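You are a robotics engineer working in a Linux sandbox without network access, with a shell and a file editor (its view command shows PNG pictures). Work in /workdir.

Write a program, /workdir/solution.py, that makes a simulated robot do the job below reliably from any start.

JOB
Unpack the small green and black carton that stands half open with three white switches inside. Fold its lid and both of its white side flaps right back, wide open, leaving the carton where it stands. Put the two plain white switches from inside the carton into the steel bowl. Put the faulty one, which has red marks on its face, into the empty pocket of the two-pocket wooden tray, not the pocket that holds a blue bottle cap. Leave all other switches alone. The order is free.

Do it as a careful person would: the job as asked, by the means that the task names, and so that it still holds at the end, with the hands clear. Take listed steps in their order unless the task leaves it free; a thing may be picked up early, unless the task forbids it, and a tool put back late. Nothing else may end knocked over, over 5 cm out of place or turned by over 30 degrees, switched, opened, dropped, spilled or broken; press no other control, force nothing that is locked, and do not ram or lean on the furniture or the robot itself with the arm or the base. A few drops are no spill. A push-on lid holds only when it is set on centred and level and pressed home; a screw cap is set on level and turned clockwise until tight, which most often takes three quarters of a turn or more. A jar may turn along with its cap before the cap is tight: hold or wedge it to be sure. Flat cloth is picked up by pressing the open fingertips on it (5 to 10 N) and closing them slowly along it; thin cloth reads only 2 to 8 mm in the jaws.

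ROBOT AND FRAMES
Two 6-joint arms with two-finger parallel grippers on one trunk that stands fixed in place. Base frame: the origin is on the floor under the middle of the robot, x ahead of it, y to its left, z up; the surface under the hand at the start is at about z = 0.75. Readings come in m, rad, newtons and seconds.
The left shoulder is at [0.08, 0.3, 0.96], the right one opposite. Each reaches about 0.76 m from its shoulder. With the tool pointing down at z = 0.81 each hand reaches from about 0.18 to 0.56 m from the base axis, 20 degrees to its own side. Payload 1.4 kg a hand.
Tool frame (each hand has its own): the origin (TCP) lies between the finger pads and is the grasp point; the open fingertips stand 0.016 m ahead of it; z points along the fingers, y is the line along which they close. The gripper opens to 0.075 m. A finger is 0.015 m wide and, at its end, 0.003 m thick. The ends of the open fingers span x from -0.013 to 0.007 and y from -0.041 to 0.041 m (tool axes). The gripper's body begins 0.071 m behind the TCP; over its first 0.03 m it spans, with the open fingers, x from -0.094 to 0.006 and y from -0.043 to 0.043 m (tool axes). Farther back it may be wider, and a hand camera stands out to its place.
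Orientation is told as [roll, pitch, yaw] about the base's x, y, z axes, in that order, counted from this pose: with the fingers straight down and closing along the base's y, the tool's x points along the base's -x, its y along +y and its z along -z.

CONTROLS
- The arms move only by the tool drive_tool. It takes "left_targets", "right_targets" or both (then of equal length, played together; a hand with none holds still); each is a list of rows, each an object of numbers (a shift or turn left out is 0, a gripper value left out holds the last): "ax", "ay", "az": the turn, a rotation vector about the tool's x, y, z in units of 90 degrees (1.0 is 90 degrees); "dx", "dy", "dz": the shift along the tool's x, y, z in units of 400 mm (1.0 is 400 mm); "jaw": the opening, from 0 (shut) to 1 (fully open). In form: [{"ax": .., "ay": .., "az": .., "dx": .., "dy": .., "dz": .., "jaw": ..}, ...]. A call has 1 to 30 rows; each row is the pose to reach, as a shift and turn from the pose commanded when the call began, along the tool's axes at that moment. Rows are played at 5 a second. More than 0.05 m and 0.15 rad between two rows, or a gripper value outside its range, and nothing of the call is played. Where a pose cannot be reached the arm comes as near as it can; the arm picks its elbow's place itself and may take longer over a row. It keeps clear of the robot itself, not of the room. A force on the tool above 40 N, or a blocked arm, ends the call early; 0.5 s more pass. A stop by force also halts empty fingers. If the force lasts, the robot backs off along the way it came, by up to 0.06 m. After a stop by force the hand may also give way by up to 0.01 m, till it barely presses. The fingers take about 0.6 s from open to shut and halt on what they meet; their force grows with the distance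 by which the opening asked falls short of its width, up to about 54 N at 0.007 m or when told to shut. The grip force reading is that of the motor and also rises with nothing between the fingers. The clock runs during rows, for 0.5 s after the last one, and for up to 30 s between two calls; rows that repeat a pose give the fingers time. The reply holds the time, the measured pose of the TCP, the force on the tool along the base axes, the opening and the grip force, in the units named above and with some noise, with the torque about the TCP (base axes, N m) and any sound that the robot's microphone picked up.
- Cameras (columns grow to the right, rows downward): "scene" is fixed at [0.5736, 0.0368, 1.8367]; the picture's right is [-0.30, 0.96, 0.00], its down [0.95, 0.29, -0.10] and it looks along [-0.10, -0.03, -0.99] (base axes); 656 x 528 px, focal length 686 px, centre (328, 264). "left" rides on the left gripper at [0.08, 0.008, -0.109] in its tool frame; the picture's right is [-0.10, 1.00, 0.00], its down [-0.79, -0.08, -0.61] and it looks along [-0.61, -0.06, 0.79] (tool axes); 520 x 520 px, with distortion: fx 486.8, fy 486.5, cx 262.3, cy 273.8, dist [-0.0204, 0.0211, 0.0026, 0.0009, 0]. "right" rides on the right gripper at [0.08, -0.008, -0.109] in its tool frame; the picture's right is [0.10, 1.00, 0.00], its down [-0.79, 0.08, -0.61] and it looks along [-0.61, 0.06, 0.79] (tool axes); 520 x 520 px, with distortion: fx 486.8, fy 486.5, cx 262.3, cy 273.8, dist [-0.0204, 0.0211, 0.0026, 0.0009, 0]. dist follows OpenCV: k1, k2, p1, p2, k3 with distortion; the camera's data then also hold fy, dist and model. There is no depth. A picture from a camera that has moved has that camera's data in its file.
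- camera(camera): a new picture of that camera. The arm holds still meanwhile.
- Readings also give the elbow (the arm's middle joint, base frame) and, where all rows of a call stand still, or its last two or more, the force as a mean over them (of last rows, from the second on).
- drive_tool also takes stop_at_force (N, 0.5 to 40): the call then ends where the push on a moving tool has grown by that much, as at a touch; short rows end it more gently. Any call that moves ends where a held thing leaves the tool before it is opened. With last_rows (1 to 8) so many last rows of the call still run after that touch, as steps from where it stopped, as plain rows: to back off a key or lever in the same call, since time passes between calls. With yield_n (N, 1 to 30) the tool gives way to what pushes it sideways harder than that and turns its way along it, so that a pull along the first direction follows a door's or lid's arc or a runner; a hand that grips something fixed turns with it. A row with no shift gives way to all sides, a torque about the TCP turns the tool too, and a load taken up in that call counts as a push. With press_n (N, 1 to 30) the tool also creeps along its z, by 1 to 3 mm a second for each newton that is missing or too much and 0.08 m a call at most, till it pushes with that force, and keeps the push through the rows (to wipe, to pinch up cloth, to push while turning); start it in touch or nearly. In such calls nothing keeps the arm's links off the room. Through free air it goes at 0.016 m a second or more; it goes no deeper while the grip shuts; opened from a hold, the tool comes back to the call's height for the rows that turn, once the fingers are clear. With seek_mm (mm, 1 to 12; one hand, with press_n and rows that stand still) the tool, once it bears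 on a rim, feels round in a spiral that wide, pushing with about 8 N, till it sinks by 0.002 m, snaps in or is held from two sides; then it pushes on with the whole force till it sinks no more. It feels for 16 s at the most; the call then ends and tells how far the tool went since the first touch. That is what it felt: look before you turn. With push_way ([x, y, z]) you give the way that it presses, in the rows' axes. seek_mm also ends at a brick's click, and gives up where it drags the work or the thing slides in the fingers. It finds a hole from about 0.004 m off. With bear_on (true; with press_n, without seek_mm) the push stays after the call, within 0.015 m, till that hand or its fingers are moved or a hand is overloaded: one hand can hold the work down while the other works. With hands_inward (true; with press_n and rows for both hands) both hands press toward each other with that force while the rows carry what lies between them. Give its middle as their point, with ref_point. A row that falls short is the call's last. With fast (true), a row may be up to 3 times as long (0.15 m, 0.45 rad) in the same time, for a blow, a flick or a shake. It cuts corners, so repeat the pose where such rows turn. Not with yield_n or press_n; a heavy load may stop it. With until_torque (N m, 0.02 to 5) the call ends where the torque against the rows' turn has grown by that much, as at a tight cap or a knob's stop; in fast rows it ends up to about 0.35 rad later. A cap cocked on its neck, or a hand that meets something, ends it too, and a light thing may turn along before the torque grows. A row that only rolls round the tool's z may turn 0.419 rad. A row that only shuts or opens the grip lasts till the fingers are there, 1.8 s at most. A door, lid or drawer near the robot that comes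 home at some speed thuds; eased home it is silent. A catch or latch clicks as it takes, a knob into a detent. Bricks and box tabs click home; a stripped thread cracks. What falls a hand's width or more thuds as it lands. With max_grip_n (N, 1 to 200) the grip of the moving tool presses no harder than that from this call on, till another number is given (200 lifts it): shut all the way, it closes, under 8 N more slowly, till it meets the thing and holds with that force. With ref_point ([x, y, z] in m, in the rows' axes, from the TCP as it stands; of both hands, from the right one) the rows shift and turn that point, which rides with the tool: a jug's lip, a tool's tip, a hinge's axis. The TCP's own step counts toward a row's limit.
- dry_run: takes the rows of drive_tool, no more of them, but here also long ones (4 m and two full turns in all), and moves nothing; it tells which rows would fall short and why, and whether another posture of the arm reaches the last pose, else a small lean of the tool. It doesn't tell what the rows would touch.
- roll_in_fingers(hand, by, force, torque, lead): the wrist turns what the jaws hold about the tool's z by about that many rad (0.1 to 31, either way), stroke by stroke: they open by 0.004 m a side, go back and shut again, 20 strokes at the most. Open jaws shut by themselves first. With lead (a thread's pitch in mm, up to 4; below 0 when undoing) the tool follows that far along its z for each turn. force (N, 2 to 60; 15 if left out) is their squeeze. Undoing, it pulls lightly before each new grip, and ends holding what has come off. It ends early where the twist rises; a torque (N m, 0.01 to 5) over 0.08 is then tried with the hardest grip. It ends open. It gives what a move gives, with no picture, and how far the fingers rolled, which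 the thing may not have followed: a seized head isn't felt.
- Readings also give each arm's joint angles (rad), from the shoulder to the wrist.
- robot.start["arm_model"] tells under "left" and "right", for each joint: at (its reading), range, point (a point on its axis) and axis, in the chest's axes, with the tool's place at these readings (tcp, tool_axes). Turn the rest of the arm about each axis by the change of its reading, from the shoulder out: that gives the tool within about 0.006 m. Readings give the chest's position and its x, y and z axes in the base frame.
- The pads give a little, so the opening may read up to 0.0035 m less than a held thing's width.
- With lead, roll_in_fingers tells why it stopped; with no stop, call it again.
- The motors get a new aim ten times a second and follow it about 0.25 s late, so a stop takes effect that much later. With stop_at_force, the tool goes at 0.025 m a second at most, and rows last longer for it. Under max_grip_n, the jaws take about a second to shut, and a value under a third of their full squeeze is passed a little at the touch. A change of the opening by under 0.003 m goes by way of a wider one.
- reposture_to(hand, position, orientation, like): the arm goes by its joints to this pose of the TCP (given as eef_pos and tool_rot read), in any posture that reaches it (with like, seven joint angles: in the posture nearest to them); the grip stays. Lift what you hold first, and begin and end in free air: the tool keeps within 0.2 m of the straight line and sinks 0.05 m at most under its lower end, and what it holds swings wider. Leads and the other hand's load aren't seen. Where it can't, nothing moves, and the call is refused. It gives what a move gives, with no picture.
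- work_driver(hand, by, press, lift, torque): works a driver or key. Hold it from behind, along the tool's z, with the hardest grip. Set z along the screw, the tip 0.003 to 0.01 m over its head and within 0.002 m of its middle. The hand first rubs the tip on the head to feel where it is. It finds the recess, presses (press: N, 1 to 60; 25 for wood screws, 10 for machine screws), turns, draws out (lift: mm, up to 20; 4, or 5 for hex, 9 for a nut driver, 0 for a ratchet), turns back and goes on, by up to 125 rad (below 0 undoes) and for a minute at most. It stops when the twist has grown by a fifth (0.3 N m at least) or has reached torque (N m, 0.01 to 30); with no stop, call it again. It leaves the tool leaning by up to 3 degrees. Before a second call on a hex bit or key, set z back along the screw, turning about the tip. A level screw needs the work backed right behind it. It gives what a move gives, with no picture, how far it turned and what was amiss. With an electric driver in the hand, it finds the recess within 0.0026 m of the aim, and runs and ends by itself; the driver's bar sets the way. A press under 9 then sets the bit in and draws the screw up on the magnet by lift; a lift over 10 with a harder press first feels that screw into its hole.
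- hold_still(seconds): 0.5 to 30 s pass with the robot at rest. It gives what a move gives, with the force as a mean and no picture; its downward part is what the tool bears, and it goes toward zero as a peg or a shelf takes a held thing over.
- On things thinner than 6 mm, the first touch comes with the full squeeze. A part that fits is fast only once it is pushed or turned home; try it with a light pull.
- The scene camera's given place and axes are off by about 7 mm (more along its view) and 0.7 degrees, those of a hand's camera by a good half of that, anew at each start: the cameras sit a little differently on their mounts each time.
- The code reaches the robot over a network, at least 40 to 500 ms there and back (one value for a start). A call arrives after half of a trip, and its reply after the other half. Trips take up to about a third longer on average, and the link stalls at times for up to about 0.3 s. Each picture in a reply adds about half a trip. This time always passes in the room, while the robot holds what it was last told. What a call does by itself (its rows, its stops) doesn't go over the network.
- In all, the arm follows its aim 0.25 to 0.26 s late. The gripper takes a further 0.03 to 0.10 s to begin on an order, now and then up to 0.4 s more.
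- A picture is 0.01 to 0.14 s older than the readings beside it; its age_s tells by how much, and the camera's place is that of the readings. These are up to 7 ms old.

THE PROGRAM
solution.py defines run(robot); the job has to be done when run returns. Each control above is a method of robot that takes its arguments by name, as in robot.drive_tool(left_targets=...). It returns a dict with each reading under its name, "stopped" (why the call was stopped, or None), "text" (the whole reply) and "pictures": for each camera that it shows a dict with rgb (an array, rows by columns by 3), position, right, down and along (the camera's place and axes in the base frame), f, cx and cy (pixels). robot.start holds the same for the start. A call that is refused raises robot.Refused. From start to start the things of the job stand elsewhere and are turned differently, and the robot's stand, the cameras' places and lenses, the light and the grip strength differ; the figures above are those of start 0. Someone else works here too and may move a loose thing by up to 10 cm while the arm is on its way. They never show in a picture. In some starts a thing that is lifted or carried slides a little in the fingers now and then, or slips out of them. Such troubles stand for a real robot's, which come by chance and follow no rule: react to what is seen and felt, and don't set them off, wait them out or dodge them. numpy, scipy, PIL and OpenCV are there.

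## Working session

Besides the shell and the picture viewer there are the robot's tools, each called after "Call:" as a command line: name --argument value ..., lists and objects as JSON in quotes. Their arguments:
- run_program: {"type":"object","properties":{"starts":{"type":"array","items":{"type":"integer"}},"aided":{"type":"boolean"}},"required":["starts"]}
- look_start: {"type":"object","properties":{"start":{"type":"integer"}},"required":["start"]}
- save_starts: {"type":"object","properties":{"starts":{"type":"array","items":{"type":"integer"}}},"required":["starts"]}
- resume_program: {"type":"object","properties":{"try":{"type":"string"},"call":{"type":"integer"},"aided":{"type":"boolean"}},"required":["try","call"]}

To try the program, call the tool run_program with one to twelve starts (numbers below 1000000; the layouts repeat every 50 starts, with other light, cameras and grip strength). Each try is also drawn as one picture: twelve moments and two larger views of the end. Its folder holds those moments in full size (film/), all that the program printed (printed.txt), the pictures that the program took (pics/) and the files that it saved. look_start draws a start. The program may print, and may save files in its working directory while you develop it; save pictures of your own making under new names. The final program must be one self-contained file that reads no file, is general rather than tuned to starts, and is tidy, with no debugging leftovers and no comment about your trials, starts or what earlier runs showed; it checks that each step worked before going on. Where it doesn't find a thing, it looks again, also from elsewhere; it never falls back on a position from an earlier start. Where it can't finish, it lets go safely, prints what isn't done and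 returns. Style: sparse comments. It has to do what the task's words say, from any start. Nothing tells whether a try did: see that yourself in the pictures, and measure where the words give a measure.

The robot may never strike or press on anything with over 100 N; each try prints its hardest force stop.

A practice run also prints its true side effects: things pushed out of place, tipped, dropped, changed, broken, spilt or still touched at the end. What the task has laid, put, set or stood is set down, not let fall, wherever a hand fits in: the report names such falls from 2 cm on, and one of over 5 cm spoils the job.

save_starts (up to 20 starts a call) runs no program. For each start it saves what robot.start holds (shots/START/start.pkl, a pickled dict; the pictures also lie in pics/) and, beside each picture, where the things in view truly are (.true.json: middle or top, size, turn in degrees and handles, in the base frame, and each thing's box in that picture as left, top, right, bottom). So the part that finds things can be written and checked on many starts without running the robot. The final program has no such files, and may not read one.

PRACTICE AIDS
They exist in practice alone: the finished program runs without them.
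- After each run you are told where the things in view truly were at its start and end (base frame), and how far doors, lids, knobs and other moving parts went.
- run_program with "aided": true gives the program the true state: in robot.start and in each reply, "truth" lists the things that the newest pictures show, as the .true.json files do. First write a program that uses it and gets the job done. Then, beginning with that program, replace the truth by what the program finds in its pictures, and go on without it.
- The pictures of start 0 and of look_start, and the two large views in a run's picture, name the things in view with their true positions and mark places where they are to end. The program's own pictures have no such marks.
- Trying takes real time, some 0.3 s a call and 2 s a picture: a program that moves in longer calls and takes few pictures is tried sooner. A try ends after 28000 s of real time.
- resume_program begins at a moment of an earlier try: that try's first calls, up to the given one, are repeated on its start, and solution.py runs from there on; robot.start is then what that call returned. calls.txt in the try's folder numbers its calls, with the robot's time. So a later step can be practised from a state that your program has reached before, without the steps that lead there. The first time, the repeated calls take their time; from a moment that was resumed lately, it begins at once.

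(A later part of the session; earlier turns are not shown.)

Call:
run_program --starts '[558,573,556,579,553,571,589,563,552,591]' --aided false

```text
start 558: the program ran to its end; ended at 508 s after 159 calls; force stops 0; side effects: none; picture: runs/039_start558/film.png
truly, at the start (base frame, m): small pale green carton lid middle [0.683, -0.02, 0.885], turned to 86.1 degrees (shut 0.0, open 170.0); small pale green carton left flap middle [0.634, 0.065, 0.842], turned to 64.9 degrees (shut 0.0, open 175.0); small pale green carton right flap middle [0.634, -0.105, 0.842], turned to 64.9 degrees (shut 0.0, open 175.0); red-crossed returned switch middle [0.627, -0.02, 0.76], turned 180.0 degrees; divided wooden tray near part top [0.631, -0.28, 0.755], turned -180.0 degrees; piano switch middle [0.627, 0.03, 0.76], turned 180.0 degrees; steel bowl middle [0.779, 0.209, 0.773], turned 59.0 degrees; piano switch middle [0.627, -0.07, 0.76], turned 180.0 degrees; plastic cup middle [0.507, 0.21, 0.788], turned -180.0 degrees; blue bottle cap middle [0.539, -0.28, 0.763], turned -180.0 degrees; divided wooden tray middle [0.587, -0.28, 0.777], turned -180.0 degrees; kitchen scale middle [0.567, 0.44, 0.759], turned 180.0 degrees; yellow duster middle [0.625, -0.454, 0.757], its own corners [[0.731, -0.378, 0.751], [0.51, -0.36, 0.753], [0.519, -0.536, 0.751], [0.703, -0.554, 0.751]], 67% lying open; piano switch rocker middle [0.627, -0.07, 0.771], turned to 0.0 degrees (shut 0.0, open 10.0); piano switch rocker middle [0.627, 0.03, 0.771], turned to 0.0 degrees (shut 0.0, open 10.0); small pale green carton middle [0.627, -0.02, 0.782], turned -90.0 degrees
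truly, at the end (base frame, m): small pale green carton lid middle [0.757, -0.02, 0.832], turned to 167.6 degrees (shut 0.0, open 170.0); small pale green carton left flap middle [0.634, 0.111, 0.817], turned to 172.8 degrees (shut 0.0, open 175.0); small pale green carton right flap middle [0.634, -0.151, 0.816], turned to 175.0 degrees (shut 0.0, open 175.0); red-crossed returned switch middle [0.636, -0.279, 0.763], turned -178.0 degrees; divided wooden tray near part top [0.631, -0.28, 0.755], turned 180.0 degrees; piano switch middle [0.778, 0.224, 0.765], turned 132.0 degrees; steel bowl middle [0.771, 0.207, 0.773], turned 55.0 degrees; piano switch middle [0.751, 0.209, 0.768], turned 114.0 degrees; plastic cup middle [0.507, 0.21, 0.788], turned -180.0 degrees; blue bottle cap middle [0.539, -0.28, 0.763], turned 180.0 degrees; kitchen scale middle [0.567, 0.44, 0.759], turned 180.0 degrees; divided wooden tray middle [0.587, -0.28, 0.777], turned 180.0 degrees; yellow duster middle [0.625, -0.454, 0.757], its own corners [[0.731, -0.378, 0.751], [0.51, -0.36, 0.753], [0.519, -0.536, 0.751], [0.703, -0.554, 0.751]], 67% lying open; piano switch rocker middle [0.636, -0.279, 0.774], turned to 0.0 degrees (shut 0.0, open 10.0)
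truly, parts that move: small pale green carton lid turns from 0 (shut) to 170 (open) degrees: 86.1 at the start, 86.1 to 167.6 on the way, 167.6 at the end; small pale green carton left flap turns from 0 (shut) to 175 (open) degrees: 64.9 at the start, 64.9 to 172.8 on the way, 172.8 at the end; small pale green carton right flap turns from 0 (shut) to 175 (open) degrees: 64.9 at the start, 64.9 to 175 on the way, 175 at the end; piano switch rocker turns from 0 (shut) to 10 (open) degrees: 0 at the start, 0 to 0 on the way, 0 at the end; piano switch rocker turns from 0 (shut) to 10 (open) degrees: 0 at the start, 0 to 0 on the way, 0 at the end; piano switch rocker turns from 0 (shut) to 10 (open) degrees: 0 at the start, 0 to 0 on the way, 0 at the end; amber battery catch turns from 0 (shut) to 12 (open) degrees: -0 at the start, -0 to -0 on the way, -0 at the end; piano switch rocker turns from 0 (shut) to 10 (open) degrees: -0 at the start, -0 to -0 on the way, -0 at the end
Looking again: something is in the way at the bowl
Looking again: the left arm was stopped: stopped in row 25 (left hand): the held thing left the tool; the commanded pose is now the measured one
Looking again: the switch has moved
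Done.
cpu 118

start 573: the program ran to its end; ended at 366 s after 125 calls; force stops 0; side effects: none; picture: runs/039_start573/film.png
truly, at the start (base frame, m): small pale green carton lid middle [0.671, -0.02, 0.885], turned to 86.1 degrees (shut 0.0, open 170.0); small pale green carton left flap middle [0.622, 0.065, 0.842], turned to 64.9 degrees (shut 0.0, open 175.0); small pale green carton right flap middle [0.622, -0.105, 0.842], turned to 64.9 degrees (shut 0.0, open 175.0); red-crossed returned switch middle [0.615, -0.02, 0.76], turned 180.0 degrees; divided wooden tray near part top [0.619, -0.28, 0.755], turned -180.0 degrees; piano switch middle [0.615, 0.03, 0.76], turned 180.0 degrees; steel bowl middle [0.752, 0.178, 0.773], turned 113.0 degrees; piano switch middle [0.615, -0.07, 0.76], turned 180.0 degrees; plastic cup middle [0.495, 0.21, 0.788], turned -180.0 degrees; blue bottle cap middle [0.527, -0.28, 0.763], turned -180.0 degrees; divided wooden tray middle [0.575, -0.28, 0.777], turned -180.0 degrees; kitchen scale middle [0.555, 0.44, 0.759], turned 180.0 degrees; kitchen scale tare button middle [0.5, 0.526, 0.769], slid to -0.0 (shut 0.0, open 0.002); yellow duster middle [0.625, -0.454, 0.757], its own corners [[0.731, -0.378, 0.751], [0.51, -0.36, 0.753], [0.519, -0.536, 0.751], [0.703, -0.554, 0.751]], 67% lying open; piano switch rocker middle [0.615, -0.07, 0.771], turned to 0.0 degrees (shut 0.0, open 10.0); piano switch rocker middle [0.615, 0.03, 0.771], turned to 0.0 degrees (shut 0.0, open 10.0)
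truly, at the end (base frame, m): small pale green carton lid middle [0.746, -0.02, 0.83], turned to 169.2 degrees (shut 0.0, open 170.0); small pale green carton left flap middle [0.622, 0.111, 0.816], turned to 174.3 degrees (shut 0.0, open 175.0); small pale green carton right flap middle [0.622, -0.151, 0.817], turned to 173.0 degrees (shut 0.0, open 175.0); red-crossed returned switch middle [0.621, -0.281, 0.763], turned -179.0 degrees; divided wooden tray near part top [0.619, -0.28, 0.755], turned 180.0 degrees; piano switch middle [0.749, 0.163, 0.765], turned 170.0 degrees; steel bowl middle [0.75, 0.18, 0.773], turned 115.0 degrees; piano switch middle [0.74, 0.194, 0.765], turned 177.0 degrees; kitchen scale tare button middle [0.5, 0.526, 0.769], slid to -0.0 (shut 0.0, open 0.002); blue bottle cap middle [0.527, -0.28, 0.763], turned 180.0 degrees; plastic cup middle [0.495, 0.21, 0.788], turned -180.0 degrees; kitchen scale middle [0.555, 0.44, 0.759], turned 180.0 degrees; divided wooden tray middle [0.575, -0.28, 0.777], turned 180.0 degrees; piano switch rocker middle [0.621, -0.281, 0.774], turned to 0.0 degrees (shut 0.0, open 10.0); yellow duster middle [0.625, -0.454, 0.757], its own corners [[0.731, -0.378, 0.751], [0.51, -0.36, 0.753], [0.519, -0.536, 0.751], [0.703, -0.554, 0.751]], 67% lying open
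truly, parts that move: small pale green carton lid turns from 0 (shut) to 170 (open) degrees: 86.1 at the start, 86.1 to 169.2 on the way, 169.2 at the end; small pale green carton left flap turns from 0 (shut) to 175 (open) degrees: 64.9 at the start, 64.9 to 174.3 on the way, 174.3 at the end; small pale green carton right flap turns from 0 (shut) to 175 (open) degrees: 64.9 at the start, 64.9 to 173 on the way, 173 at the end; kitchen scale tare button slides from 0 (shut) to 2 (open) mm: -0 at the start, -0 to -0 on the way, -0 at the end; piano switch rocker turns from 0 (shut) to 10 (open) degrees: 0 at the start, 0 to 0 on the way, 0 at the end; piano switch rocker turns from 0 (shut) to 10 (open) degrees: 0 at the start, 0 to 0 on the way, 0 at the end; piano switch rocker turns from 0 (shut) to 10 (open) degrees: 0 at the start, 0 to 0 on the way, 0 at the end; amber battery catch turns from 0 (shut) to 12 (open) degrees: -0 at the start, -0 to -0 on the way, -0 at the end
Done.
cpu 60

start 556: the program ran to its end; ended at 329 s after 124 calls; force stops 0; side effects: none; picture: runs/039_start556/film.png
truly, at the start (base frame, m): small pale green carton lid middle [0.667, 0.03, 0.885], turned to 86.1 degrees (shut 0.0, open 170.0); small pale green carton left flap middle [0.618, 0.115, 0.842], turned to 64.9 degrees (shut 0.0, open 175.0); small pale green carton right flap middle [0.618, -0.055, 0.842], turned to 64.9 degrees (shut 0.0, open 175.0); red-crossed returned switch middle [0.611, 0.03, 0.76], turned 180.0 degrees; divided wooden tray near part top [0.615, -0.23, 0.755], turned -180.0 degrees; piano switch middle [0.611, 0.08, 0.76], turned 180.0 degrees; steel bowl middle [0.753, 0.241, 0.773], turned -166.0 degrees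; piano switch middle [0.611, -0.02, 0.76], turned 180.0 degrees; plastic cup middle [0.491, 0.26, 0.788], turned -180.0 degrees; blue bottle cap middle [0.523, -0.23, 0.763], turned -180.0 degrees; divided wooden tray middle [0.571, -0.23, 0.777], turned -180.0 degrees; kitchen scale middle [0.551, 0.49, 0.759], turned 180.0 degrees; yellow duster middle [0.625, -0.404, 0.757], its own corners [[0.731, -0.328, 0.751], [0.51, -0.31, 0.753], [0.519, -0.486, 0.751], [0.703, -0.504, 0.751]], 67% lying open; kitchen scale tare button middle [0.496, 0.576, 0.769], slid to -0.0 (shut 0.0, open 0.002); piano switch rocker middle [0.611, 0.08, 0.771], turned to 0.0 degrees (shut 0.0, open 10.0); piano switch rocker middle [0.611, 0.03, 0.771], turned to 0.0 degrees (shut 0.0, open 10.0)
truly, at the end (base frame, m): small pale green carton lid middle [0.742, 0.03, 0.83], turned to 169.2 degrees (shut 0.0, open 170.0); small pale green carton left flap middle [0.618, 0.161, 0.816], turned to 175.0 degrees (shut 0.0, open 175.0); small pale green carton right flap middle [0.618, -0.101, 0.817], turned to 172.7 degrees (shut 0.0, open 175.0); red-crossed returned switch middle [0.616, -0.229, 0.763], turned 175.0 degrees; divided wooden tray near part top [0.615, -0.23, 0.755], turned -180.0 degrees; piano switch middle [0.749, 0.223, 0.765], turned -171.0 degrees; steel bowl middle [0.753, 0.241, 0.773], turned -166.0 degrees; piano switch middle [0.752, 0.258, 0.765], turned -175.0 degrees; plastic cup middle [0.491, 0.26, 0.788], turned -180.0 degrees; kitchen scale tare button middle [0.496, 0.576, 0.769], slid to -0.0 (shut 0.0, open 0.002); kitchen scale middle [0.551, 0.49, 0.759], turned 180.0 degrees; blue bottle cap middle [0.523, -0.23, 0.763], turned -180.0 degrees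; divided wooden tray middle [0.571, -0.23, 0.777], turned -180.0 degrees; yellow duster middle [0.625, -0.404, 0.757], its own corners [[0.731, -0.328, 0.751], [0.51, -0.31, 0.753], [0.519, -0.486, 0.751], [0.703, -0.504, 0.751]], 67% lying open; piano switch rocker middle [0.616, -0.229, 0.774], turned to 0.0 degrees (shut 0.0, open 10.0)
truly, parts that move: small pale green carton lid turns from 0 (shut) to 170 (open) degrees: 86.1 at the start, 86.1 to 169.2 on the way, 169.2 at the end; small pale green carton left flap turns from 0 (shut) to 175 (open) degrees: 64.9 at the start, 64.9 to 175 on the way, 175 at the end; small pale green carton right flap turns from 0 (shut) to 175 (open) degrees: 64.9 at the start, 64.9 to 172.7 on the way, 172.7 at the end; kitchen scale tare button slides from 0 (shut) to 2 (open) mm: -0 at the start, -0 to -0 on the way, -0 at the end; piano switch rocker turns from 0 (shut) to 10 (open) degrees: 0 at the start, 0 to 0 on the way, 0 at the end; piano switch rocker turns from 0 (shut) to 10 (open) degrees: 0 at the start, 0 to 0 on the way, 0 at the end; piano switch rocker turns from 0 (shut) to 10 (open) degrees: 0 at the start, 0 to 0 on the way, 0 at the end; piano switch rocker turns from 0 (shut) to 10 (open) degrees: 0 at the start, 0 to 0 on the way, 0 at the end
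Done.
cpu 66

start 579: the program ran to its end; ended at 333 s after 127 calls; force stops 0; side effects: none; picture: runs/039_start579/film.png
truly, at the start (base frame, m): small pale green carton lid middle [0.668, -0.07, 0.885], turned to 86.1 degrees (shut 0.0, open 170.0); small pale green carton left flap middle [0.619, 0.015, 0.842], turned to 64.9 degrees (shut 0.0, open 175.0); small pale green carton right flap middle [0.619, -0.155, 0.842], turned to 64.9 degrees (shut 0.0, open 175.0); red-crossed returned switch middle [0.612, -0.07, 0.76], turned 180.0 degrees; divided wooden tray near part top [0.616, -0.33, 0.755], turned -180.0 degrees; piano switch middle [0.612, -0.02, 0.76], turned 180.0 degrees; steel bowl middle [0.73, 0.233, 0.773], turned 118.0 degrees; piano switch middle [0.612, -0.12, 0.76], turned 180.0 degrees; blue bottle cap middle [0.524, -0.33, 0.763], turned -180.0 degrees; plastic cup middle [0.492, 0.16, 0.788], turned -180.0 degrees; divided wooden tray middle [0.572, -0.33, 0.777], turned -180.0 degrees; kitchen scale middle [0.552, 0.39, 0.759], turned 180.0 degrees; kitchen scale tare button middle [0.497, 0.476, 0.769], slid to -0.0 (shut 0.0, open 0.002); piano switch rocker middle [0.612, -0.12, 0.771], turned to 0.0 degrees (shut 0.0, open 10.0); yellow duster middle [0.625, -0.504, 0.757], its own corners [[0.731, -0.428, 0.751], [0.51, -0.41, 0.753], [0.519, -0.586, 0.751], [0.703, -0.604, 0.751]], 67% lying open; piano switch rocker middle [0.612, -0.07, 0.771], turned to 0.0 degrees (shut 0.0, open 10.0)
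truly, at the end (base frame, m): small pale green carton lid middle [0.743, -0.07, 0.829], turned to 170.0 degrees (shut 0.0, open 170.0); small pale green carton left flap middle [0.619, 0.061, 0.816], turned to 174.8 degrees (shut 0.0, open 175.0); small pale green carton right flap middle [0.619, -0.201, 0.816], turned to 175.0 degrees (shut 0.0, open 175.0); red-crossed returned switch middle [0.619, -0.33, 0.763], turned 179.0 degrees; divided wooden tray near part top [0.616, -0.33, 0.755], turned -180.0 degrees; piano switch middle [0.73, 0.25, 0.765], turned 176.0 degrees; steel bowl middle [0.729, 0.233, 0.773], turned 118.0 degrees; piano switch middle [0.72, 0.215, 0.765], turned 163.0 degrees; kitchen scale tare button middle [0.497, 0.476, 0.769], slid to -0.0 (shut 0.0, open 0.002); blue bottle cap middle [0.524, -0.33, 0.763], turned -180.0 degrees; kitchen scale middle [0.552, 0.39, 0.759], turned 180.0 degrees; divided wooden tray middle [0.572, -0.33, 0.777], turned -180.0 degrees; plastic cup middle [0.492, 0.16, 0.788], turned -180.0 degrees; piano switch rocker middle [0.619, -0.33, 0.774], turned to 0.0 degrees (shut 0.0, open 10.0); yellow duster middle [0.625, -0.504, 0.757], its own corners [[0.731, -0.428, 0.751], [0.51, -0.41, 0.753], [0.519, -0.586, 0.751], [0.703, -0.604, 0.751]], 67% lying open
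truly, parts that move: small pale green carton lid turns from 0 (shut) to 170 (open) degrees: 86.1 at the start, 86.1 to 170 on the way, 170 at the end; small pale green carton left flap turns from 0 (shut) to 175 (open) degrees: 64.9 at the start, 64.9 to 174.8 on the way, 174.8 at the end; small pale green carton right flap turns from 0 (shut) to 175 (open) degrees: 64.9 at the start, 64.9 to 175 on the way, 175 at the end; kitchen scale tare button slides from 0 (shut) to 2 (open) mm: -0 at the start, -0 to -0 on the way, -0 at the end; piano switch rocker turns from 0 (shut) to 10 (open) degrees: 0 at the start, 0 to 0 on the way, 0 at the end; piano switch rocker turns from 0 (shut) to 10 (open) degrees: 0 at the start, 0 to 0 on the way, 0 at the end; piano switch rocker turns from 0 (shut) to 10 (open) degrees: 0 at the start, 0 to 0 on the way, 0 at the end; piano switch rocker turns from 0 (shut) to 10 (open) degrees: 0 at the start, 0 to 0 on the way, 0 at the end
Done.
cpu 71

start 553: the program ran to its end; ended at 394 s after 172 calls; force stops 0; side effects: none; picture: runs/039_start553/film.png
truly, at the start (base frame, m): small pale green carton lid middle [0.683, -0.07, 0.885], turned to 86.1 degrees (shut 0.0, open 170.0); small pale green carton left flap middle [0.634, 0.015, 0.842], turned to 64.9 degrees (shut 0.0, open 175.0); small pale green carton right flap middle [0.634, -0.155, 0.842], turned to 64.9 degrees (shut 0.0, open 175.0); red-crossed returned switch middle [0.627, -0.07, 0.76], turned 180.0 degrees; divided wooden tray near part top [0.631, -0.33, 0.755], turned -180.0 degrees; piano switch middle [0.627, -0.02, 0.76], turned 180.0 degrees; steel bowl middle [0.66, 0.174, 0.773], turned 94.0 degrees; piano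 switch middle [0.627, -0.12, 0.76], turned 180.0 degrees; blue bottle cap middle [0.539, -0.33, 0.763], turned -180.0 degrees; plastic cup middle [0.507, 0.16, 0.788], turned -180.0 degrees; divided wooden tray middle [0.587, -0.33, 0.777], turned -180.0 degrees; kitchen scale middle [0.567, 0.39, 0.759], turned 180.0 degrees; piano switch rocker middle [0.627, -0.12, 0.771], turned to 0.0 degrees (shut 0.0, open 10.0); yellow duster middle [0.625, -0.504, 0.757], its own corners [[0.731, -0.428, 0.751], [0.51, -0.41, 0.753], [0.519, -0.586, 0.751], [0.703, -0.604, 0.751]], 67% lying open; small pale green carton middle [0.627, -0.07, 0.782], turned -90.0 degrees; piano switch rocker middle [0.627, -0.07, 0.771], turned to 0.0 degrees (shut 0.0, open 10.0)
truly, at the end (base frame, m): small pale green carton lid middle [0.758, -0.07, 0.829], turned to 170.0 degrees (shut 0.0, open 170.0); small pale green carton left flap middle [0.634, 0.062, 0.816], turned to 175.0 degrees (shut 0.0, open 175.0); small pale green carton right flap middle [0.634, -0.201, 0.816], turned to 175.0 degrees (shut 0.0, open 175.0); red-crossed returned switch middle [0.633, -0.328, 0.763], turned 178.0 degrees; divided wooden tray near part top [0.631, -0.33, 0.755], turned -180.0 degrees; piano switch middle [0.665, 0.191, 0.765], turned 166.0 degrees; steel bowl middle [0.66, 0.174, 0.773], turned 94.0 degrees; piano switch middle [0.653, 0.162, 0.767], turned 143.0 degrees; blue bottle cap middle [0.539, -0.33, 0.763], turned -180.0 degrees; kitchen scale middle [0.567, 0.39, 0.759], turned 180.0 degrees; divided wooden tray middle [0.587, -0.33, 0.777], turned -180.0 degrees; plastic cup middle [0.507, 0.16, 0.788], turned -180.0 degrees; piano switch rocker middle [0.633, -0.328,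 0.774], turned to 0.0 degrees (shut 0.0, open 10.0); yellow duster middle [0.625, -0.504, 0.757], its own corners [[0.731, -0.428, 0.751], [0.51, -0.41, 0.753], [0.519, -0.586, 0.751], [0.703, -0.604, 0.751]], 67% lying open
truly, parts that move: small pale green carton lid turns from 0 (shut) to 170 (open) degrees: 86.1 at the start, 86.1 to 170 on the way, 170 at the end; small pale green carton left flap turns from 0 (shut) to 175 (open) degrees: 64.9 at the start, 64.9 to 175 on the way, 175 at the end; small pale green carton right flap turns from 0 (shut) to 175 (open) degrees: 64.9 at the start, 64.9 to 175 on the way, 175 at the end; piano switch rocker turns from 0 (shut) to 10 (open) degrees: 0 at the start, 0 to 0 on the way, 0 at the end; piano switch rocker turns from 0 (shut) to 10 (open) degrees: 0 at the start, 0 to 0 on the way, 0 at the end; piano switch rocker turns from 0 (shut) to 10 (open) degrees: 0 at the start, 0 to 0 on the way, 0 at the end; piano switch rocker turns from 0 (shut) to 10 (open) degrees: -0 at the start, -0 to -0 on the way, -0 at the end; piano switch rocker turns from 0 (shut) to 10 (open) degrees: 0 at the start, 0 to 0 on the way, 0 at the end
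Done.
cpu 80

start 571: the program ran to its end; ended at 377 s after 129 calls; force stops 0; side effects: none; picture: runs/039_start571/film.png
truly, at the start (base frame, m): small pale green carton lid middle [0.566, 0.03, 0.885], turned to 86.1 degrees (shut 0.0, open 170.0); small pale green carton left flap middle [0.517, 0.115, 0.842], turned to 64.9 degrees (shut 0.0, open 175.0); small pale green carton right flap middle [0.517, -0.055, 0.842], turned to 64.9 degrees (shut 0.0, open 175.0); red-crossed returned switch middle [0.51, 0.03, 0.76], turned 180.0 degrees; divided wooden tray near part top [0.514, -0.23, 0.755], turned -180.0 degrees; piano switch middle [0.51, 0.08, 0.76], turned 180.0 degrees; steel bowl middle [0.517, 0.229, 0.773], turned -165.0 degrees; piano switch middle [0.51, -0.02, 0.76], turned 180.0 degrees; plastic cup middle [0.39, 0.26, 0.788], turned -180.0 degrees; blue bottle cap middle [0.422, -0.23, 0.763], turned -180.0 degrees; divided wooden tray middle [0.47, -0.23, 0.777], turned -180.0 degrees; kitchen scale middle [0.45, 0.49, 0.759], turned -180.0 degrees; yellow duster middle [0.575, -0.454, 0.757], its own corners [[0.681, -0.378, 0.751], [0.46, -0.36, 0.753], [0.469, -0.536, 0.751], [0.653, -0.554, 0.751]], 67% lying open; piano switch rocker middle [0.51, 0.08, 0.771], turned to 0.0 degrees (shut 0.0, open 10.0); kitchen scale tare button middle [0.395, 0.576, 0.769], slid to -0.0 (shut 0.0, open 0.002); piano switch rocker middle [0.51, 0.03, 0.771], turned to 0.0 degrees (shut 0.0, open 10.0)
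truly, at the end (base frame, m): small pale green carton lid middle [0.641, 0.03, 0.829], turned to 170.0 degrees (shut 0.0, open 170.0); small pale green carton left flap middle [0.517, 0.161, 0.816], turned to 174.8 degrees (shut 0.0, open 175.0); small pale green carton right flap middle [0.517, -0.101, 0.816], turned to 175.0 degrees (shut 0.0, open 175.0); red-crossed returned switch middle [0.517, -0.23, 0.763], turned -173.0 degrees; divided wooden tray near part top [0.514, -0.23, 0.755], turned -180.0 degrees; piano switch middle [0.534, 0.24, 0.765], turned 128.0 degrees; steel bowl middle [0.517, 0.229, 0.773], turned -165.0 degrees; piano switch middle [0.498, 0.227, 0.765], turned 115.0 degrees; plastic cup middle [0.39, 0.26, 0.788], turned -180.0 degrees; kitchen scale middle [0.45, 0.49, 0.759], turned -180.0 degrees; kitchen scale tare button middle [0.395, 0.576, 0.769], slid to -0.0 (shut 0.0, open 0.002); blue bottle cap middle [0.422, -0.23, 0.763], turned -180.0 degrees; divided wooden tray middle [0.47, -0.23, 0.777], turned -180.0 degrees; piano switch rocker middle [0.498, 0.227, 0.776], turned to 0.0 degrees (shut 0.0, open 10.0); piano switch rocker middle [0.517, -0.23, 0.774], turned to 0.0 degrees (shut 0.0, open 10.0); piano switch rocker middle [0.534, 0.24, 0.776], turned to 0.0 degrees (shut 0.0, open 10.0)
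truly, parts that move: small pale green carton lid turns from 0 (shut) to 170 (open) degrees: 86.1 at the start, 86.1 to 170 on the way, 170 at the end; small pale green carton left flap turns from 0 (shut) to 175 (open) degrees: 64.9 at the start, 64.9 to 174.8 on the way, 174.8 at the end; small pale green carton right flap turns from 0 (shut) to 175 (open) degrees: 64.9 at the start, 64.9 to 175 on the way, 175 at the end; piano switch rocker turns from 0 (shut) to 10 (open) degrees: 0 at the start, 0 to 0 on the way, 0 at the end; kitchen scale tare button slides from 0 (shut) to 2 (open) mm: -0 at the start, -0 to -0 on the way, -0 at the end; piano switch rocker turns from 0 (shut) to 10 (open) degrees: 0 at the start, 0 to 0 on the way, 0 at the end; piano switch rocker turns from 0 (shut) to 10 (open) degrees: 0 at the start, 0 to 0 on the way, 0 at the end; piano switch rocker turns from 0 (shut) to 10 (open) degrees: 0 at the start, 0 to 0 on the way, 0 at the end
Done.
cpu 65

start 589: the program ran to its end; ended at 315 s after 128 calls; force stops 0; side effects: none; picture: runs/039_start589/film.png
truly, at the start (base frame, m): small pale green carton lid middle [0.64, 0.03, 0.885], turned to 86.1 degrees (shut 0.0, open 170.0); small pale green carton left flap middle [0.591, 0.115, 0.842], turned to 64.9 degrees (shut 0.0, open 175.0); small pale green carton right flap middle [0.591, -0.055, 0.842], turned to 64.9 degrees (shut 0.0, open 175.0); red-crossed returned switch middle [0.584, 0.03, 0.76], turned 180.0 degrees; divided wooden tray near part top [0.588, -0.23, 0.755], turned -180.0 degrees; piano switch middle [0.584, 0.08, 0.76], turned 180.0 degrees; steel bowl middle [0.603, 0.225, 0.773], turned 174.0 degrees; piano switch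 middle [0.584, -0.02, 0.76], turned 180.0 degrees; plastic cup middle [0.464, 0.26, 0.788], turned -180.0 degrees; blue bottle cap middle [0.496, -0.23, 0.763], turned -180.0 degrees; divided wooden tray middle [0.544, -0.23, 0.777], turned -180.0 degrees; yellow duster middle [0.575, -0.404, 0.757], its own corners [[0.681, -0.328, 0.751], [0.46, -0.31, 0.753], [0.469, -0.486, 0.751], [0.653, -0.504, 0.751]], 67% lying open; kitchen scale middle [0.524, 0.49, 0.759], turned 180.0 degrees; piano switch rocker middle [0.584, 0.08, 0.771], turned to 0.0 degrees (shut 0.0, open 10.0); yellow insulating tape middle [0.722, -0.275, 0.777], turned -180.0 degrees; red insulating tape middle [0.715, -0.266, 0.759], turned -180.0 degrees
truly, at the end (base frame, m): small pale green carton lid middle [0.715, 0.03, 0.829], turned to 170.0 degrees (shut 0.0, open 170.0); small pale green carton left flap middle [0.591, 0.161, 0.816], turned to 175.0 degrees (shut 0.0, open 175.0); small pale green carton right flap middle [0.591, -0.101, 0.817], turned to 173.0 degrees (shut 0.0, open 175.0); red-crossed returned switch middle [0.589, -0.231, 0.763], turned 178.0 degrees; divided wooden tray near part top [0.588, -0.23, 0.755], turned -180.0 degrees; piano switch middle [0.618, 0.233, 0.765], turned 116.0 degrees; steel bowl middle [0.601, 0.225, 0.773], turned 173.0 degrees; piano switch middle [0.589, 0.219, 0.767], turned 143.0 degrees; plastic cup middle [0.464, 0.26, 0.788], turned -180.0 degrees; kitchen scale middle [0.524, 0.49, 0.759], turned 180.0 degrees; blue bottle cap middle [0.496, -0.23, 0.763], turned 180.0 degrees; yellow duster middle [0.575, -0.404, 0.757], its own corners [[0.681, -0.328, 0.751], [0.46, -0.31, 0.753], [0.469, -0.486, 0.751], [0.653, -0.504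, 0.751]], 67% lying open; divided wooden tray middle [0.544, -0.23, 0.777], turned -180.0 degrees; piano switch rocker middle [0.589, -0.231, 0.774], turned to 0.0 degrees (shut 0.0, open 10.0); piano switch rocker middle [0.588, 0.219, 0.778], turned to 0.0 degrees (shut 0.0, open 10.0); piano switch rocker middle [0.618, 0.233, 0.776], turned to 0.0 degrees (shut 0.0, open 10.0)
truly, parts that move: small pale green carton lid turns from 0 (shut) to 170 (open) degrees: 86.1 at the start, 86.1 to 170 on the way, 170 at the end; small pale green carton left flap turns from 0 (shut) to 175 (open) degrees: 64.9 at the start, 64.9 to 175 on the way, 175 at the end; small pale green carton right flap turns from 0 (shut) to 175 (open) degrees: 64.9 at the start, 64.9 to 173 on the way, 173 at the end; piano switch rocker turns from 0 (shut) to 10 (open) degrees: 0 at the start, 0 to 0 on the way, 0 at the end; piano switch rocker turns from 0 (shut) to 10 (open) degrees: 0 at the start, 0 to 0 on the way, 0 at the end; piano switch rocker turns from 0 (shut) to 10 (open) degrees: 0 at the start, 0 to 0 on the way, 0 at the end; piano switch rocker turns from 0 (shut) to 10 (open) degrees: 0 at the start, 0 to 0 on the way, 0 at the end; piano switch rocker turns from 0 (shut) to 10 (open) degrees: 0 at the start, 0 to 0 on the way, 0 at the end
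Done.
cpu 74

start 563: the program ran to its end; ended at 323 s after 125 calls; force stops 0; side effects: none; picture: runs/039_start563/film.png
truly, at the start (base frame, m): small pale green carton lid middle [0.597, -0.02, 0.885], turned to 86.1 degrees (shut 0.0, open 170.0); small pale green carton left flap middle [0.548, 0.065, 0.842], turned to 64.9 degrees (shut 0.0, open 175.0); small pale green carton right flap middle [0.548, -0.105, 0.842], turned to 64.9 degrees (shut 0.0, open 175.0); red-crossed returned switch middle [0.541, -0.02, 0.76], turned 180.0 degrees; divided wooden tray near part top [0.545, -0.28, 0.755], turned -180.0 degrees; piano switch middle [0.541, 0.03, 0.76], turned 180.0 degrees; steel bowl middle [0.553, 0.185, 0.773], turned -148.0 degrees; piano switch middle [0.541, -0.07, 0.76], turned 180.0 degrees; blue bottle cap middle [0.453, -0.28, 0.763], turned -180.0 degrees; plastic cup middle [0.421, 0.21, 0.788], turned -180.0 degrees; divided wooden tray middle [0.501, -0.28, 0.777], turned -180.0 degrees; kitchen scale middle [0.481, 0.44, 0.759], turned 180.0 degrees; yellow duster middle [0.575, -0.454, 0.757], its own corners [[0.681, -0.378, 0.751], [0.46, -0.36, 0.753], [0.469, -0.536, 0.751], [0.653, -0.554, 0.751]], 67% lying open; piano switch rocker middle [0.541, -0.07, 0.771], turned to 0.0 degrees (shut 0.0, open 10.0); piano switch rocker middle [0.541, 0.03, 0.771], turned to 0.0 degrees (shut 0.0, open 10.0); piano switch rocker middle [0.541, -0.02, 0.771], turned to 0.0 degrees (shut 0.0, open 10.0)
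truly, at the end (base frame, m): small pale green carton lid middle [0.672, -0.02, 0.829], turned to 170.0 degrees (shut 0.0, open 170.0); small pale green carton left flap middle [0.548, 0.111, 0.817], turned to 173.4 degrees (shut 0.0, open 175.0); small pale green carton right flap middle [0.548, -0.151, 0.816], turned to 174.8 degrees (shut 0.0, open 175.0); red-crossed returned switch middle [0.546, -0.28, 0.763], turned -178.0 degrees; divided wooden tray near part top [0.545, -0.28, 0.755], turned -180.0 degrees; piano switch middle [0.567, 0.198, 0.765], turned 118.0 degrees; steel bowl middle [0.553, 0.185, 0.773], turned -148.0 degrees; piano switch middle [0.537, 0.178, 0.767], turned 146.0 degrees; blue bottle cap middle [0.453, -0.28, 0.763], turned -180.0 degrees; kitchen scale middle [0.481, 0.44, 0.759], turned 180.0 degrees; plastic cup middle [0.421, 0.21, 0.788], turned -180.0 degrees; divided wooden tray middle [0.501, -0.28, 0.777], turned -180.0 degrees; piano switch rocker middle [0.546, -0.28, 0.774], turned to 0.0 degrees (shut 0.0, open 10.0); yellow duster middle [0.575, -0.454, 0.757], its own corners [[0.681, -0.378, 0.751], [0.46, -0.36, 0.753], [0.469, -0.536, 0.751], [0.653, -0.554, 0.751]], 67% lying open; piano switch rocker middle [0.536, 0.178, 0.778], turned to 0.0 degrees (shut 0.0, open 10.0); piano switch rocker middle [0.567, 0.198, 0.776], turned to 0.0 degrees (shut 0.0, open 10.0)
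truly, parts that move: small pale green carton lid turns from 0 (shut) to 170 (open) degrees: 86.1 at the start, 86.1 to 170 on the way, 170 at the end; small pale green carton left flap turns from 0 (shut) to 175 (open) degrees: 64.9 at the start, 64.9 to 173.4 on the way, 173.4 at the end; small pale green carton right flap turns from 0 (shut) to 175 (open) degrees: 64.9 at the start, 64.9 to 174.8 on the way, 174.8 at the end; piano switch rocker turns from 0 (shut) to 10 (open) degrees: 0 at the start, 0 to 0 on the way, 0 at the end; piano switch rocker turns from 0 (shut) to 10 (open) degrees: 0 at the start, 0 to 0 on the way, 0 at the end; piano switch rocker turns from 0 (shut) to 10 (open) degrees: 0 at the start, 0 to 0 on the way, 0 at the end; piano switch rocker turns from 0 (shut) to 10 (open) degrees: 0 at the start, 0 to 0 on the way, 0 at the end; piano switch rocker turns from 0 (shut) to 10 (open) degrees: -0 at the start, -0 to -0 on the way, -0 at the end
Done.
cpu 66

start 552: the program ran to its end; ended at 314 s after 126 calls; force stops 0; side effects: none; picture: runs/039_start552/film.png
truly, at the start (base frame, m): small pale green carton lid middle [0.607, -0.02, 0.885], turned to 86.1 degrees (shut 0.0, open 170.0); small pale green carton left flap middle [0.558, 0.065, 0.842], turned to 64.9 degrees (shut 0.0, open 175.0); small pale green carton right flap middle [0.558, -0.105, 0.842], turned to 64.9 degrees (shut 0.0, open 175.0); red-crossed returned switch middle [0.551, -0.02, 0.76], turned 180.0 degrees; divided wooden tray near part top [0.555, -0.28, 0.755], turned -180.0 degrees; piano switch middle [0.551, 0.03, 0.76], turned 180.0 degrees; steel bowl middle [0.585, 0.181, 0.773], turned -23.0 degrees; piano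 switch middle [0.551, -0.07, 0.76], turned 180.0 degrees; blue bottle cap middle [0.463, -0.28, 0.763], turned -180.0 degrees; plastic cup middle [0.431, 0.21, 0.788], turned -180.0 degrees; divided wooden tray middle [0.511, -0.28, 0.777], turned -180.0 degrees; kitchen scale middle [0.491, 0.44, 0.759], turned 180.0 degrees; piano switch rocker middle [0.551, -0.07, 0.771], turned to 0.0 degrees (shut 0.0, open 10.0); piano switch rocker middle [0.551, 0.03, 0.771], turned to 0.0 degrees (shut 0.0, open 10.0); yellow duster middle [0.675, -0.454, 0.757], its own corners [[0.781, -0.378, 0.751], [0.56, -0.36, 0.753], [0.569, -0.536, 0.751], [0.753, -0.554, 0.751]], 67% lying open; piano switch rocker middle [0.551, -0.02, 0.771], turned to 0.0 degrees (shut 0.0, open 10.0)
truly, at the end (base frame, m): small pale green carton lid middle [0.682, -0.02, 0.829], turned to 170.0 degrees (shut 0.0, open 170.0); small pale green carton left flap middle [0.558, 0.111, 0.816], turned to 174.9 degrees (shut 0.0, open 175.0); small pale green carton right flap middle [0.558, -0.151, 0.816], turned to 175.0 degrees (shut 0.0, open 175.0); red-crossed returned switch middle [0.558, -0.28, 0.763], turned -178.0 degrees; divided wooden tray near part top [0.555, -0.28, 0.755], turned -180.0 degrees; piano switch middle [0.597, 0.193, 0.765], turned 117.0 degrees; steel bowl middle [0.585, 0.181, 0.773], turned -23.0 degrees; piano switch middle [0.571, 0.174, 0.767], turned 143.0 degrees; kitchen scale tare button middle [0.436, 0.526, 0.769], slid to -0.0 (shut 0.0, open 0.002); blue bottle cap middle [0.463, -0.28, 0.763], turned -180.0 degrees; kitchen scale middle [0.491, 0.44, 0.759], turned 180.0 degrees; plastic cup middle [0.431, 0.21, 0.788], turned -180.0 degrees; divided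 wooden tray middle [0.511, -0.28, 0.777], turned -180.0 degrees; piano switch rocker middle [0.558, -0.28, 0.774], turned to 0.0 degrees (shut 0.0, open 10.0); piano switch rocker middle [0.57, 0.174, 0.778], turned to 0.0 degrees (shut 0.0, open 10.0); piano switch rocker middle [0.597, 0.193, 0.776], turned to 0.0 degrees (shut 0.0, open 10.0)
truly, parts that move: small pale green carton lid turns from 0 (shut) to 170 (open) degrees: 86.1 at the start, 86.1 to 170 on the way, 170 at the end; small pale green carton left flap turns from 0 (shut) to 175 (open) degrees: 64.9 at the start, 64.9 to 174.9 on the way, 174.9 at the end; small pale green carton right flap turns from 0 (shut) to 175 (open) degrees: 64.9 at the start, 64.9 to 175 on the way, 175 at the end; piano switch rocker turns from 0 (shut) to 10 (open) degrees: 0 at the start, 0 to 0 on the way, 0 at the end; piano switch rocker turns from 0 (shut) to 10 (open) degrees: 0 at the start, 0 to 0 on the way, 0 at the end; piano switch rocker turns from 0 (shut) to 10 (open) degrees: 0 at the start, 0 to 0 on the way, 0 at the end; kitchen scale tare button slides from 0 (shut) to 2 (open) mm: -0 at the start, -0 to -0 on the way, -0 at the end; piano switch rocker turns from 0 (shut) to 10 (open) degrees: -0 at the start, -0 to -0 on the way, -0 at the end
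Done.
cpu 67

start 591: the program ran to its end; ended at 310 s after 125 calls; force stops 0; side effects: none; picture: runs/039_start591/film.png
truly, at the start (base frame, m): small pale green carton lid middle [0.666, 0.03, 0.885], turned to 86.1 degrees (shut 0.0, open 170.0); small pale green carton left flap middle [0.617, 0.115, 0.842], turned to 64.9 degrees (shut 0.0, open 175.0); small pale green carton right flap middle [0.617, -0.055, 0.842], turned to 64.9 degrees (shut 0.0, open 175.0); red-crossed returned switch middle [0.61, 0.03, 0.76], turned 180.0 degrees; divided wooden tray near part top [0.614, -0.23, 0.755], turned -180.0 degrees; piano switch middle [0.61, 0.08, 0.76], turned 180.0 degrees; steel bowl middle [0.651, 0.27, 0.773], turned 27.0 degrees; piano switch middle [0.61, -0.02, 0.76], turned 180.0 degrees; plastic cup middle [0.49, 0.26, 0.788], turned -180.0 degrees; blue bottle cap middle [0.522, -0.23, 0.763], turned -180.0 degrees; divided wooden tray middle [0.57, -0.23, 0.777], turned -180.0 degrees; kitchen scale middle [0.55, 0.49, 0.759], turned 180.0 degrees; yellow duster middle [0.625, -0.404, 0.757], its own corners [[0.731, -0.328, 0.751], [0.51, -0.31, 0.753], [0.519, -0.486, 0.751], [0.703, -0.504, 0.751]], 67% lying open; kitchen scale tare button middle [0.495, 0.576, 0.769], slid to -0.0 (shut 0.0, open 0.002); piano switch rocker middle [0.61, 0.08, 0.771], turned to 0.0 degrees (shut 0.0, open 10.0); piano switch rocker middle [0.61, 0.03, 0.771], turned to 0.0 degrees (shut 0.0, open 10.0)
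truly, at the end (base frame, m): small pale green carton lid middle [0.74, 0.03, 0.832], turned to 167.5 degrees (shut 0.0, open 170.0); small pale green carton left flap middle [0.617, 0.161, 0.816], turned to 175.0 degrees (shut 0.0, open 175.0); small pale green carton right flap middle [0.617, -0.101, 0.816], turned to 173.6 degrees (shut 0.0, open 175.0); red-crossed returned switch middle [0.618, -0.229, 0.763], turned 178.0 degrees; divided wooden tray near part top [0.614, -0.23, 0.755], turned 180.0 degrees; piano switch middle [0.658, 0.29, 0.765], turned 169.0 degrees; steel bowl middle [0.651, 0.271, 0.773], turned 27.0 degrees; piano switch middle [0.649, 0.257, 0.767], turned 149.0 degrees; plastic cup middle [0.49, 0.26, 0.788], turned -180.0 degrees; kitchen scale tare button middle [0.495, 0.576, 0.769], slid to -0.0 (shut 0.0, open 0.002); kitchen scale middle [0.55, 0.49, 0.759], turned 180.0 degrees; blue bottle cap middle [0.522, -0.23, 0.763], turned 180.0 degrees; divided wooden tray middle [0.57, -0.23, 0.777], turned 180.0 degrees; yellow duster middle [0.625, -0.404, 0.757], its own corners [[0.731, -0.328, 0.751], [0.51, -0.31, 0.753], [0.519, -0.486, 0.751], [0.703, -0.504, 0.751]], 67% lying open
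truly, parts that move: small pale green carton lid turns from 0 (shut) to 170 (open) degrees: 86.1 at the start, 86.1 to 167.5 on the way, 167.5 at the end; small pale green carton left flap turns from 0 (shut) to 175 (open) degrees: 64.9 at the start, 64.9 to 175 on the way, 175 at the end; small pale green carton right flap turns from 0 (shut) to 175 (open) degrees: 64.9 at the start, 64.9 to 173.6 on the way, 173.6 at the end; kitchen scale tare button slides from 0 (shut) to 2 (open) mm: -0 at the start, -0 to -0 on the way, -0 at the end; piano switch rocker turns from 0 (shut) to 10 (open) degrees: 0 at the start, 0 to 0 on the way, 0 at the end; piano switch rocker turns from 0 (shut) to 10 (open) degrees: 0 at the start, 0 to 0 on the way, 0 at the end; piano switch rocker turns from 0 (shut) to 10 (open) degrees: 0 at the start, 0 to 0 on the way, 0 at the end; piano switch rocker turns from 0 (shut) to 10 (open) degrees: 0 at the start, 0 to 0 on the way, 0 at the end
Done.
cpu 63
```

```bash
cd /workdir; cp -r src dev/src_v10; grep -E "held|at place|at switch|>>>|switches|close" runs/039_start558/notes.txt | sed -n '12,70p' | cut -c1-200
```

```text
[65 t198] switches [(1.0, 1.0, [633.0, 36.5, 760.5], [-0.0, 0.0]), (1.0, 1.0, [632.1, -64.0, 760.5], [178.8, 0.0])] []
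[67 t209] close 0.91 0.76 moved [-1.1, 0.0, 0.0] -0.6 [0.0, 0.0] red 0.002
[69 t215] close 0.96 0.17 moved [-0.7, -0.4, 0.0] -0.3 [0.0, 0.0] red 0
[71 t219] close 0.0 0.0 moved [-28.0, -11.4, 0.0] 0.0 [0.0, 0.0] red 0
[73 t222] close 0.01 0.15 moved [-37.3, -11.3, 0.0] 0.0 [0.0, 0.0] red 0
[74 t226] at switch left cost 2.8 gap 7.0 tilt 47 elbow 34 miss [0.2, -0.7, -1.1] F [-7.0, 3.9, 0.8] w 0.0441 
[78 t235] held kept
[80 t242] held ([5.3, -0.5, -1.3], [-5.1, 2.9, 1.6])
[82 t246] held kept
[84 t252] at place left cost 4.1 gap 7.4 tilt 59 elbow 31 miss [0.8, 0.2, -2.8] F [-0.1, -1.3, 0.6] w 0.0253 ([-3.0, -9.3, 3.8], [-7.9, 19.1], 'fall', 11.7)
[88 t263] close 0.75 1.0 moved [6.9, -14.4, 0.6] -4.9 [-0.8, -0.5] red 0.009
[90 t270] switches [(0.99, 1.0, [632.2, -63.9, 760.5], [-0.4, 0.0]), (0.23, 1.0, [648.0, -79.3, 760.5], [90.4, 0.0])] []
[92 t279] close 0.71 0.74 moved [-0.2, 0.8, 0.3] -0.5 [2.5, -0.2] red -0.005
[94 t285] close 0.0 0.0 moved [-19.1, -9.2, 0.0] 0.0 [2.5, -0.2] red 0
[96 t289] close 0.0 0.0 moved [-28.2, -6.0, 0.0] 0.0 [2.5, -0.2] red 0
[98 t292] close 0.01 0.26 moved [-39.6, -2.1, 0.0] 0.3 [2.5, -0.2] red 0
[100 t298] at switch left cost 11.0 gap 6.5 tilt 51 elbow 26 miss [0.3, 1.0, 0.4] F [-1.6, 1.8, 1.3] w 0.0439 
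[104 t308] held kept
[106 t316] held kept
[108 t323] held kept
[110 t328] at place left cost 9.1 gap 6.9 tilt 62 elbow 29 miss [-2.4, -2.5, -6.0] F [-8.4, 1.9, 2.2] w 0.0256 ([-6.0, -10.9, -4.9], [-8.7, -24.9], 'fall', 16.0)
[110 t328] >>> Looking again: something is in the way at the bowl
[112 t338] >>> Looking again: the left arm was stopped: stopped in row 25 (left hand): the held thing left the tool; the commanded pose is now the measured one
[114 t341] switches [(0.33, 0.95, [590.6, 63.3, 760.5], [0.4, 0.0]), (0.31, 1.0, [607.8, 21.5, 760.5], [0.1, 0.0]), (0.26, 1.0, [647.6, -30.4, 760.5], [90.0, 0.0]), (0.24, 1.0, [648.0, -4.4, 760.5], [
[116 t346] switches [(0.64, 0.81, [398.8, 390.3, 762.0], [166.0, 80.0]), (0.43, 0.8, [730.1, 219.7, 761.5], [90.2, 180.0]), (0.33, 1.0, [743.4, 183.7, 762.0], [136.2, 80.0]), (0.59, 0.47, [822.8, 246.
[118 t372] close 0.76 1.0 moved [-7.2, 1.9, 3.5] 0.8 [3.4, 78.7] red None
[120 t379] close 0.88 0.47 moved [1.8, -3.9, 0.0] -5.0 [3.4, 78.7] red 0
[120 t379] >>> Looking again: the switch has moved
[122 t384] switches [(0.3, 1.0, [607.6, 21.5, 760.5], [0.3, 0.0]), (0.31, 0.95, [590.5, 63.5, 760.5], [0.1, 0.0]), (0.24, 1.0, [648.7, -30.4, 760.5], [89.0, 0.0]), (0.21, 1.0, [649.8, -3.6, 760.5], [8
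[123 t384] switches [(0.56, 0.85, [399.5, 390.3, 762.0], [164.8, 80.0]), (0.38, 0.8, [730.2, 219.1, 761.5], [90.2, 180.0]), (0.4, 0.67, [763.9, 272.8, 762.0], [15.3, -80.0]), (0.7, 0.37, [793.1, 269.4
[125 t407] close 0.73 1.0 moved [-8.0, 1.7, 3.5] 2.4 [0.9, 79.5] red None
[127 t413] close 0.92 0.63 moved [5.4, -4.3, 0.0] -1.8 [0.9, 79.5] red 0
[129 t416] close 0.63 1.0 moved [-0.6, -8.5, 0.0] -3.4 [0.9, 79.5] red 0
[131 t419] close 0.6 1.0 moved [5.9, -14.4, 0.0] -5.1 [0.9, 79.5] red 0
[132 t422] at switch left cost 10.8 gap 8.5 tilt 46 elbow 118 miss [-0.1, -0.0, 0.4] F [-2.4, -0.2, 2.3] w 0.075 
[136 t434] held kept
[138 t441] held kept
[140 t446] held kept
[142 t452] at place left cost 21.7 gap 4.5 tilt 56 elbow 33 miss [0.6, -0.3, -1.4] F [-8.4, 1.5, 1.8] w 0.0573 ([5.2, -10.2, 1.1], [-20.2, 0.6], 'fall', 21.6)
[146 t463] close 0.63 0.85 moved [-1.6, 3.3, 0.3] 18.0 [-2.3, 1.0] red 0.0
[159 t507] >>> Done.
[159 t507] >>> cpu 118
```

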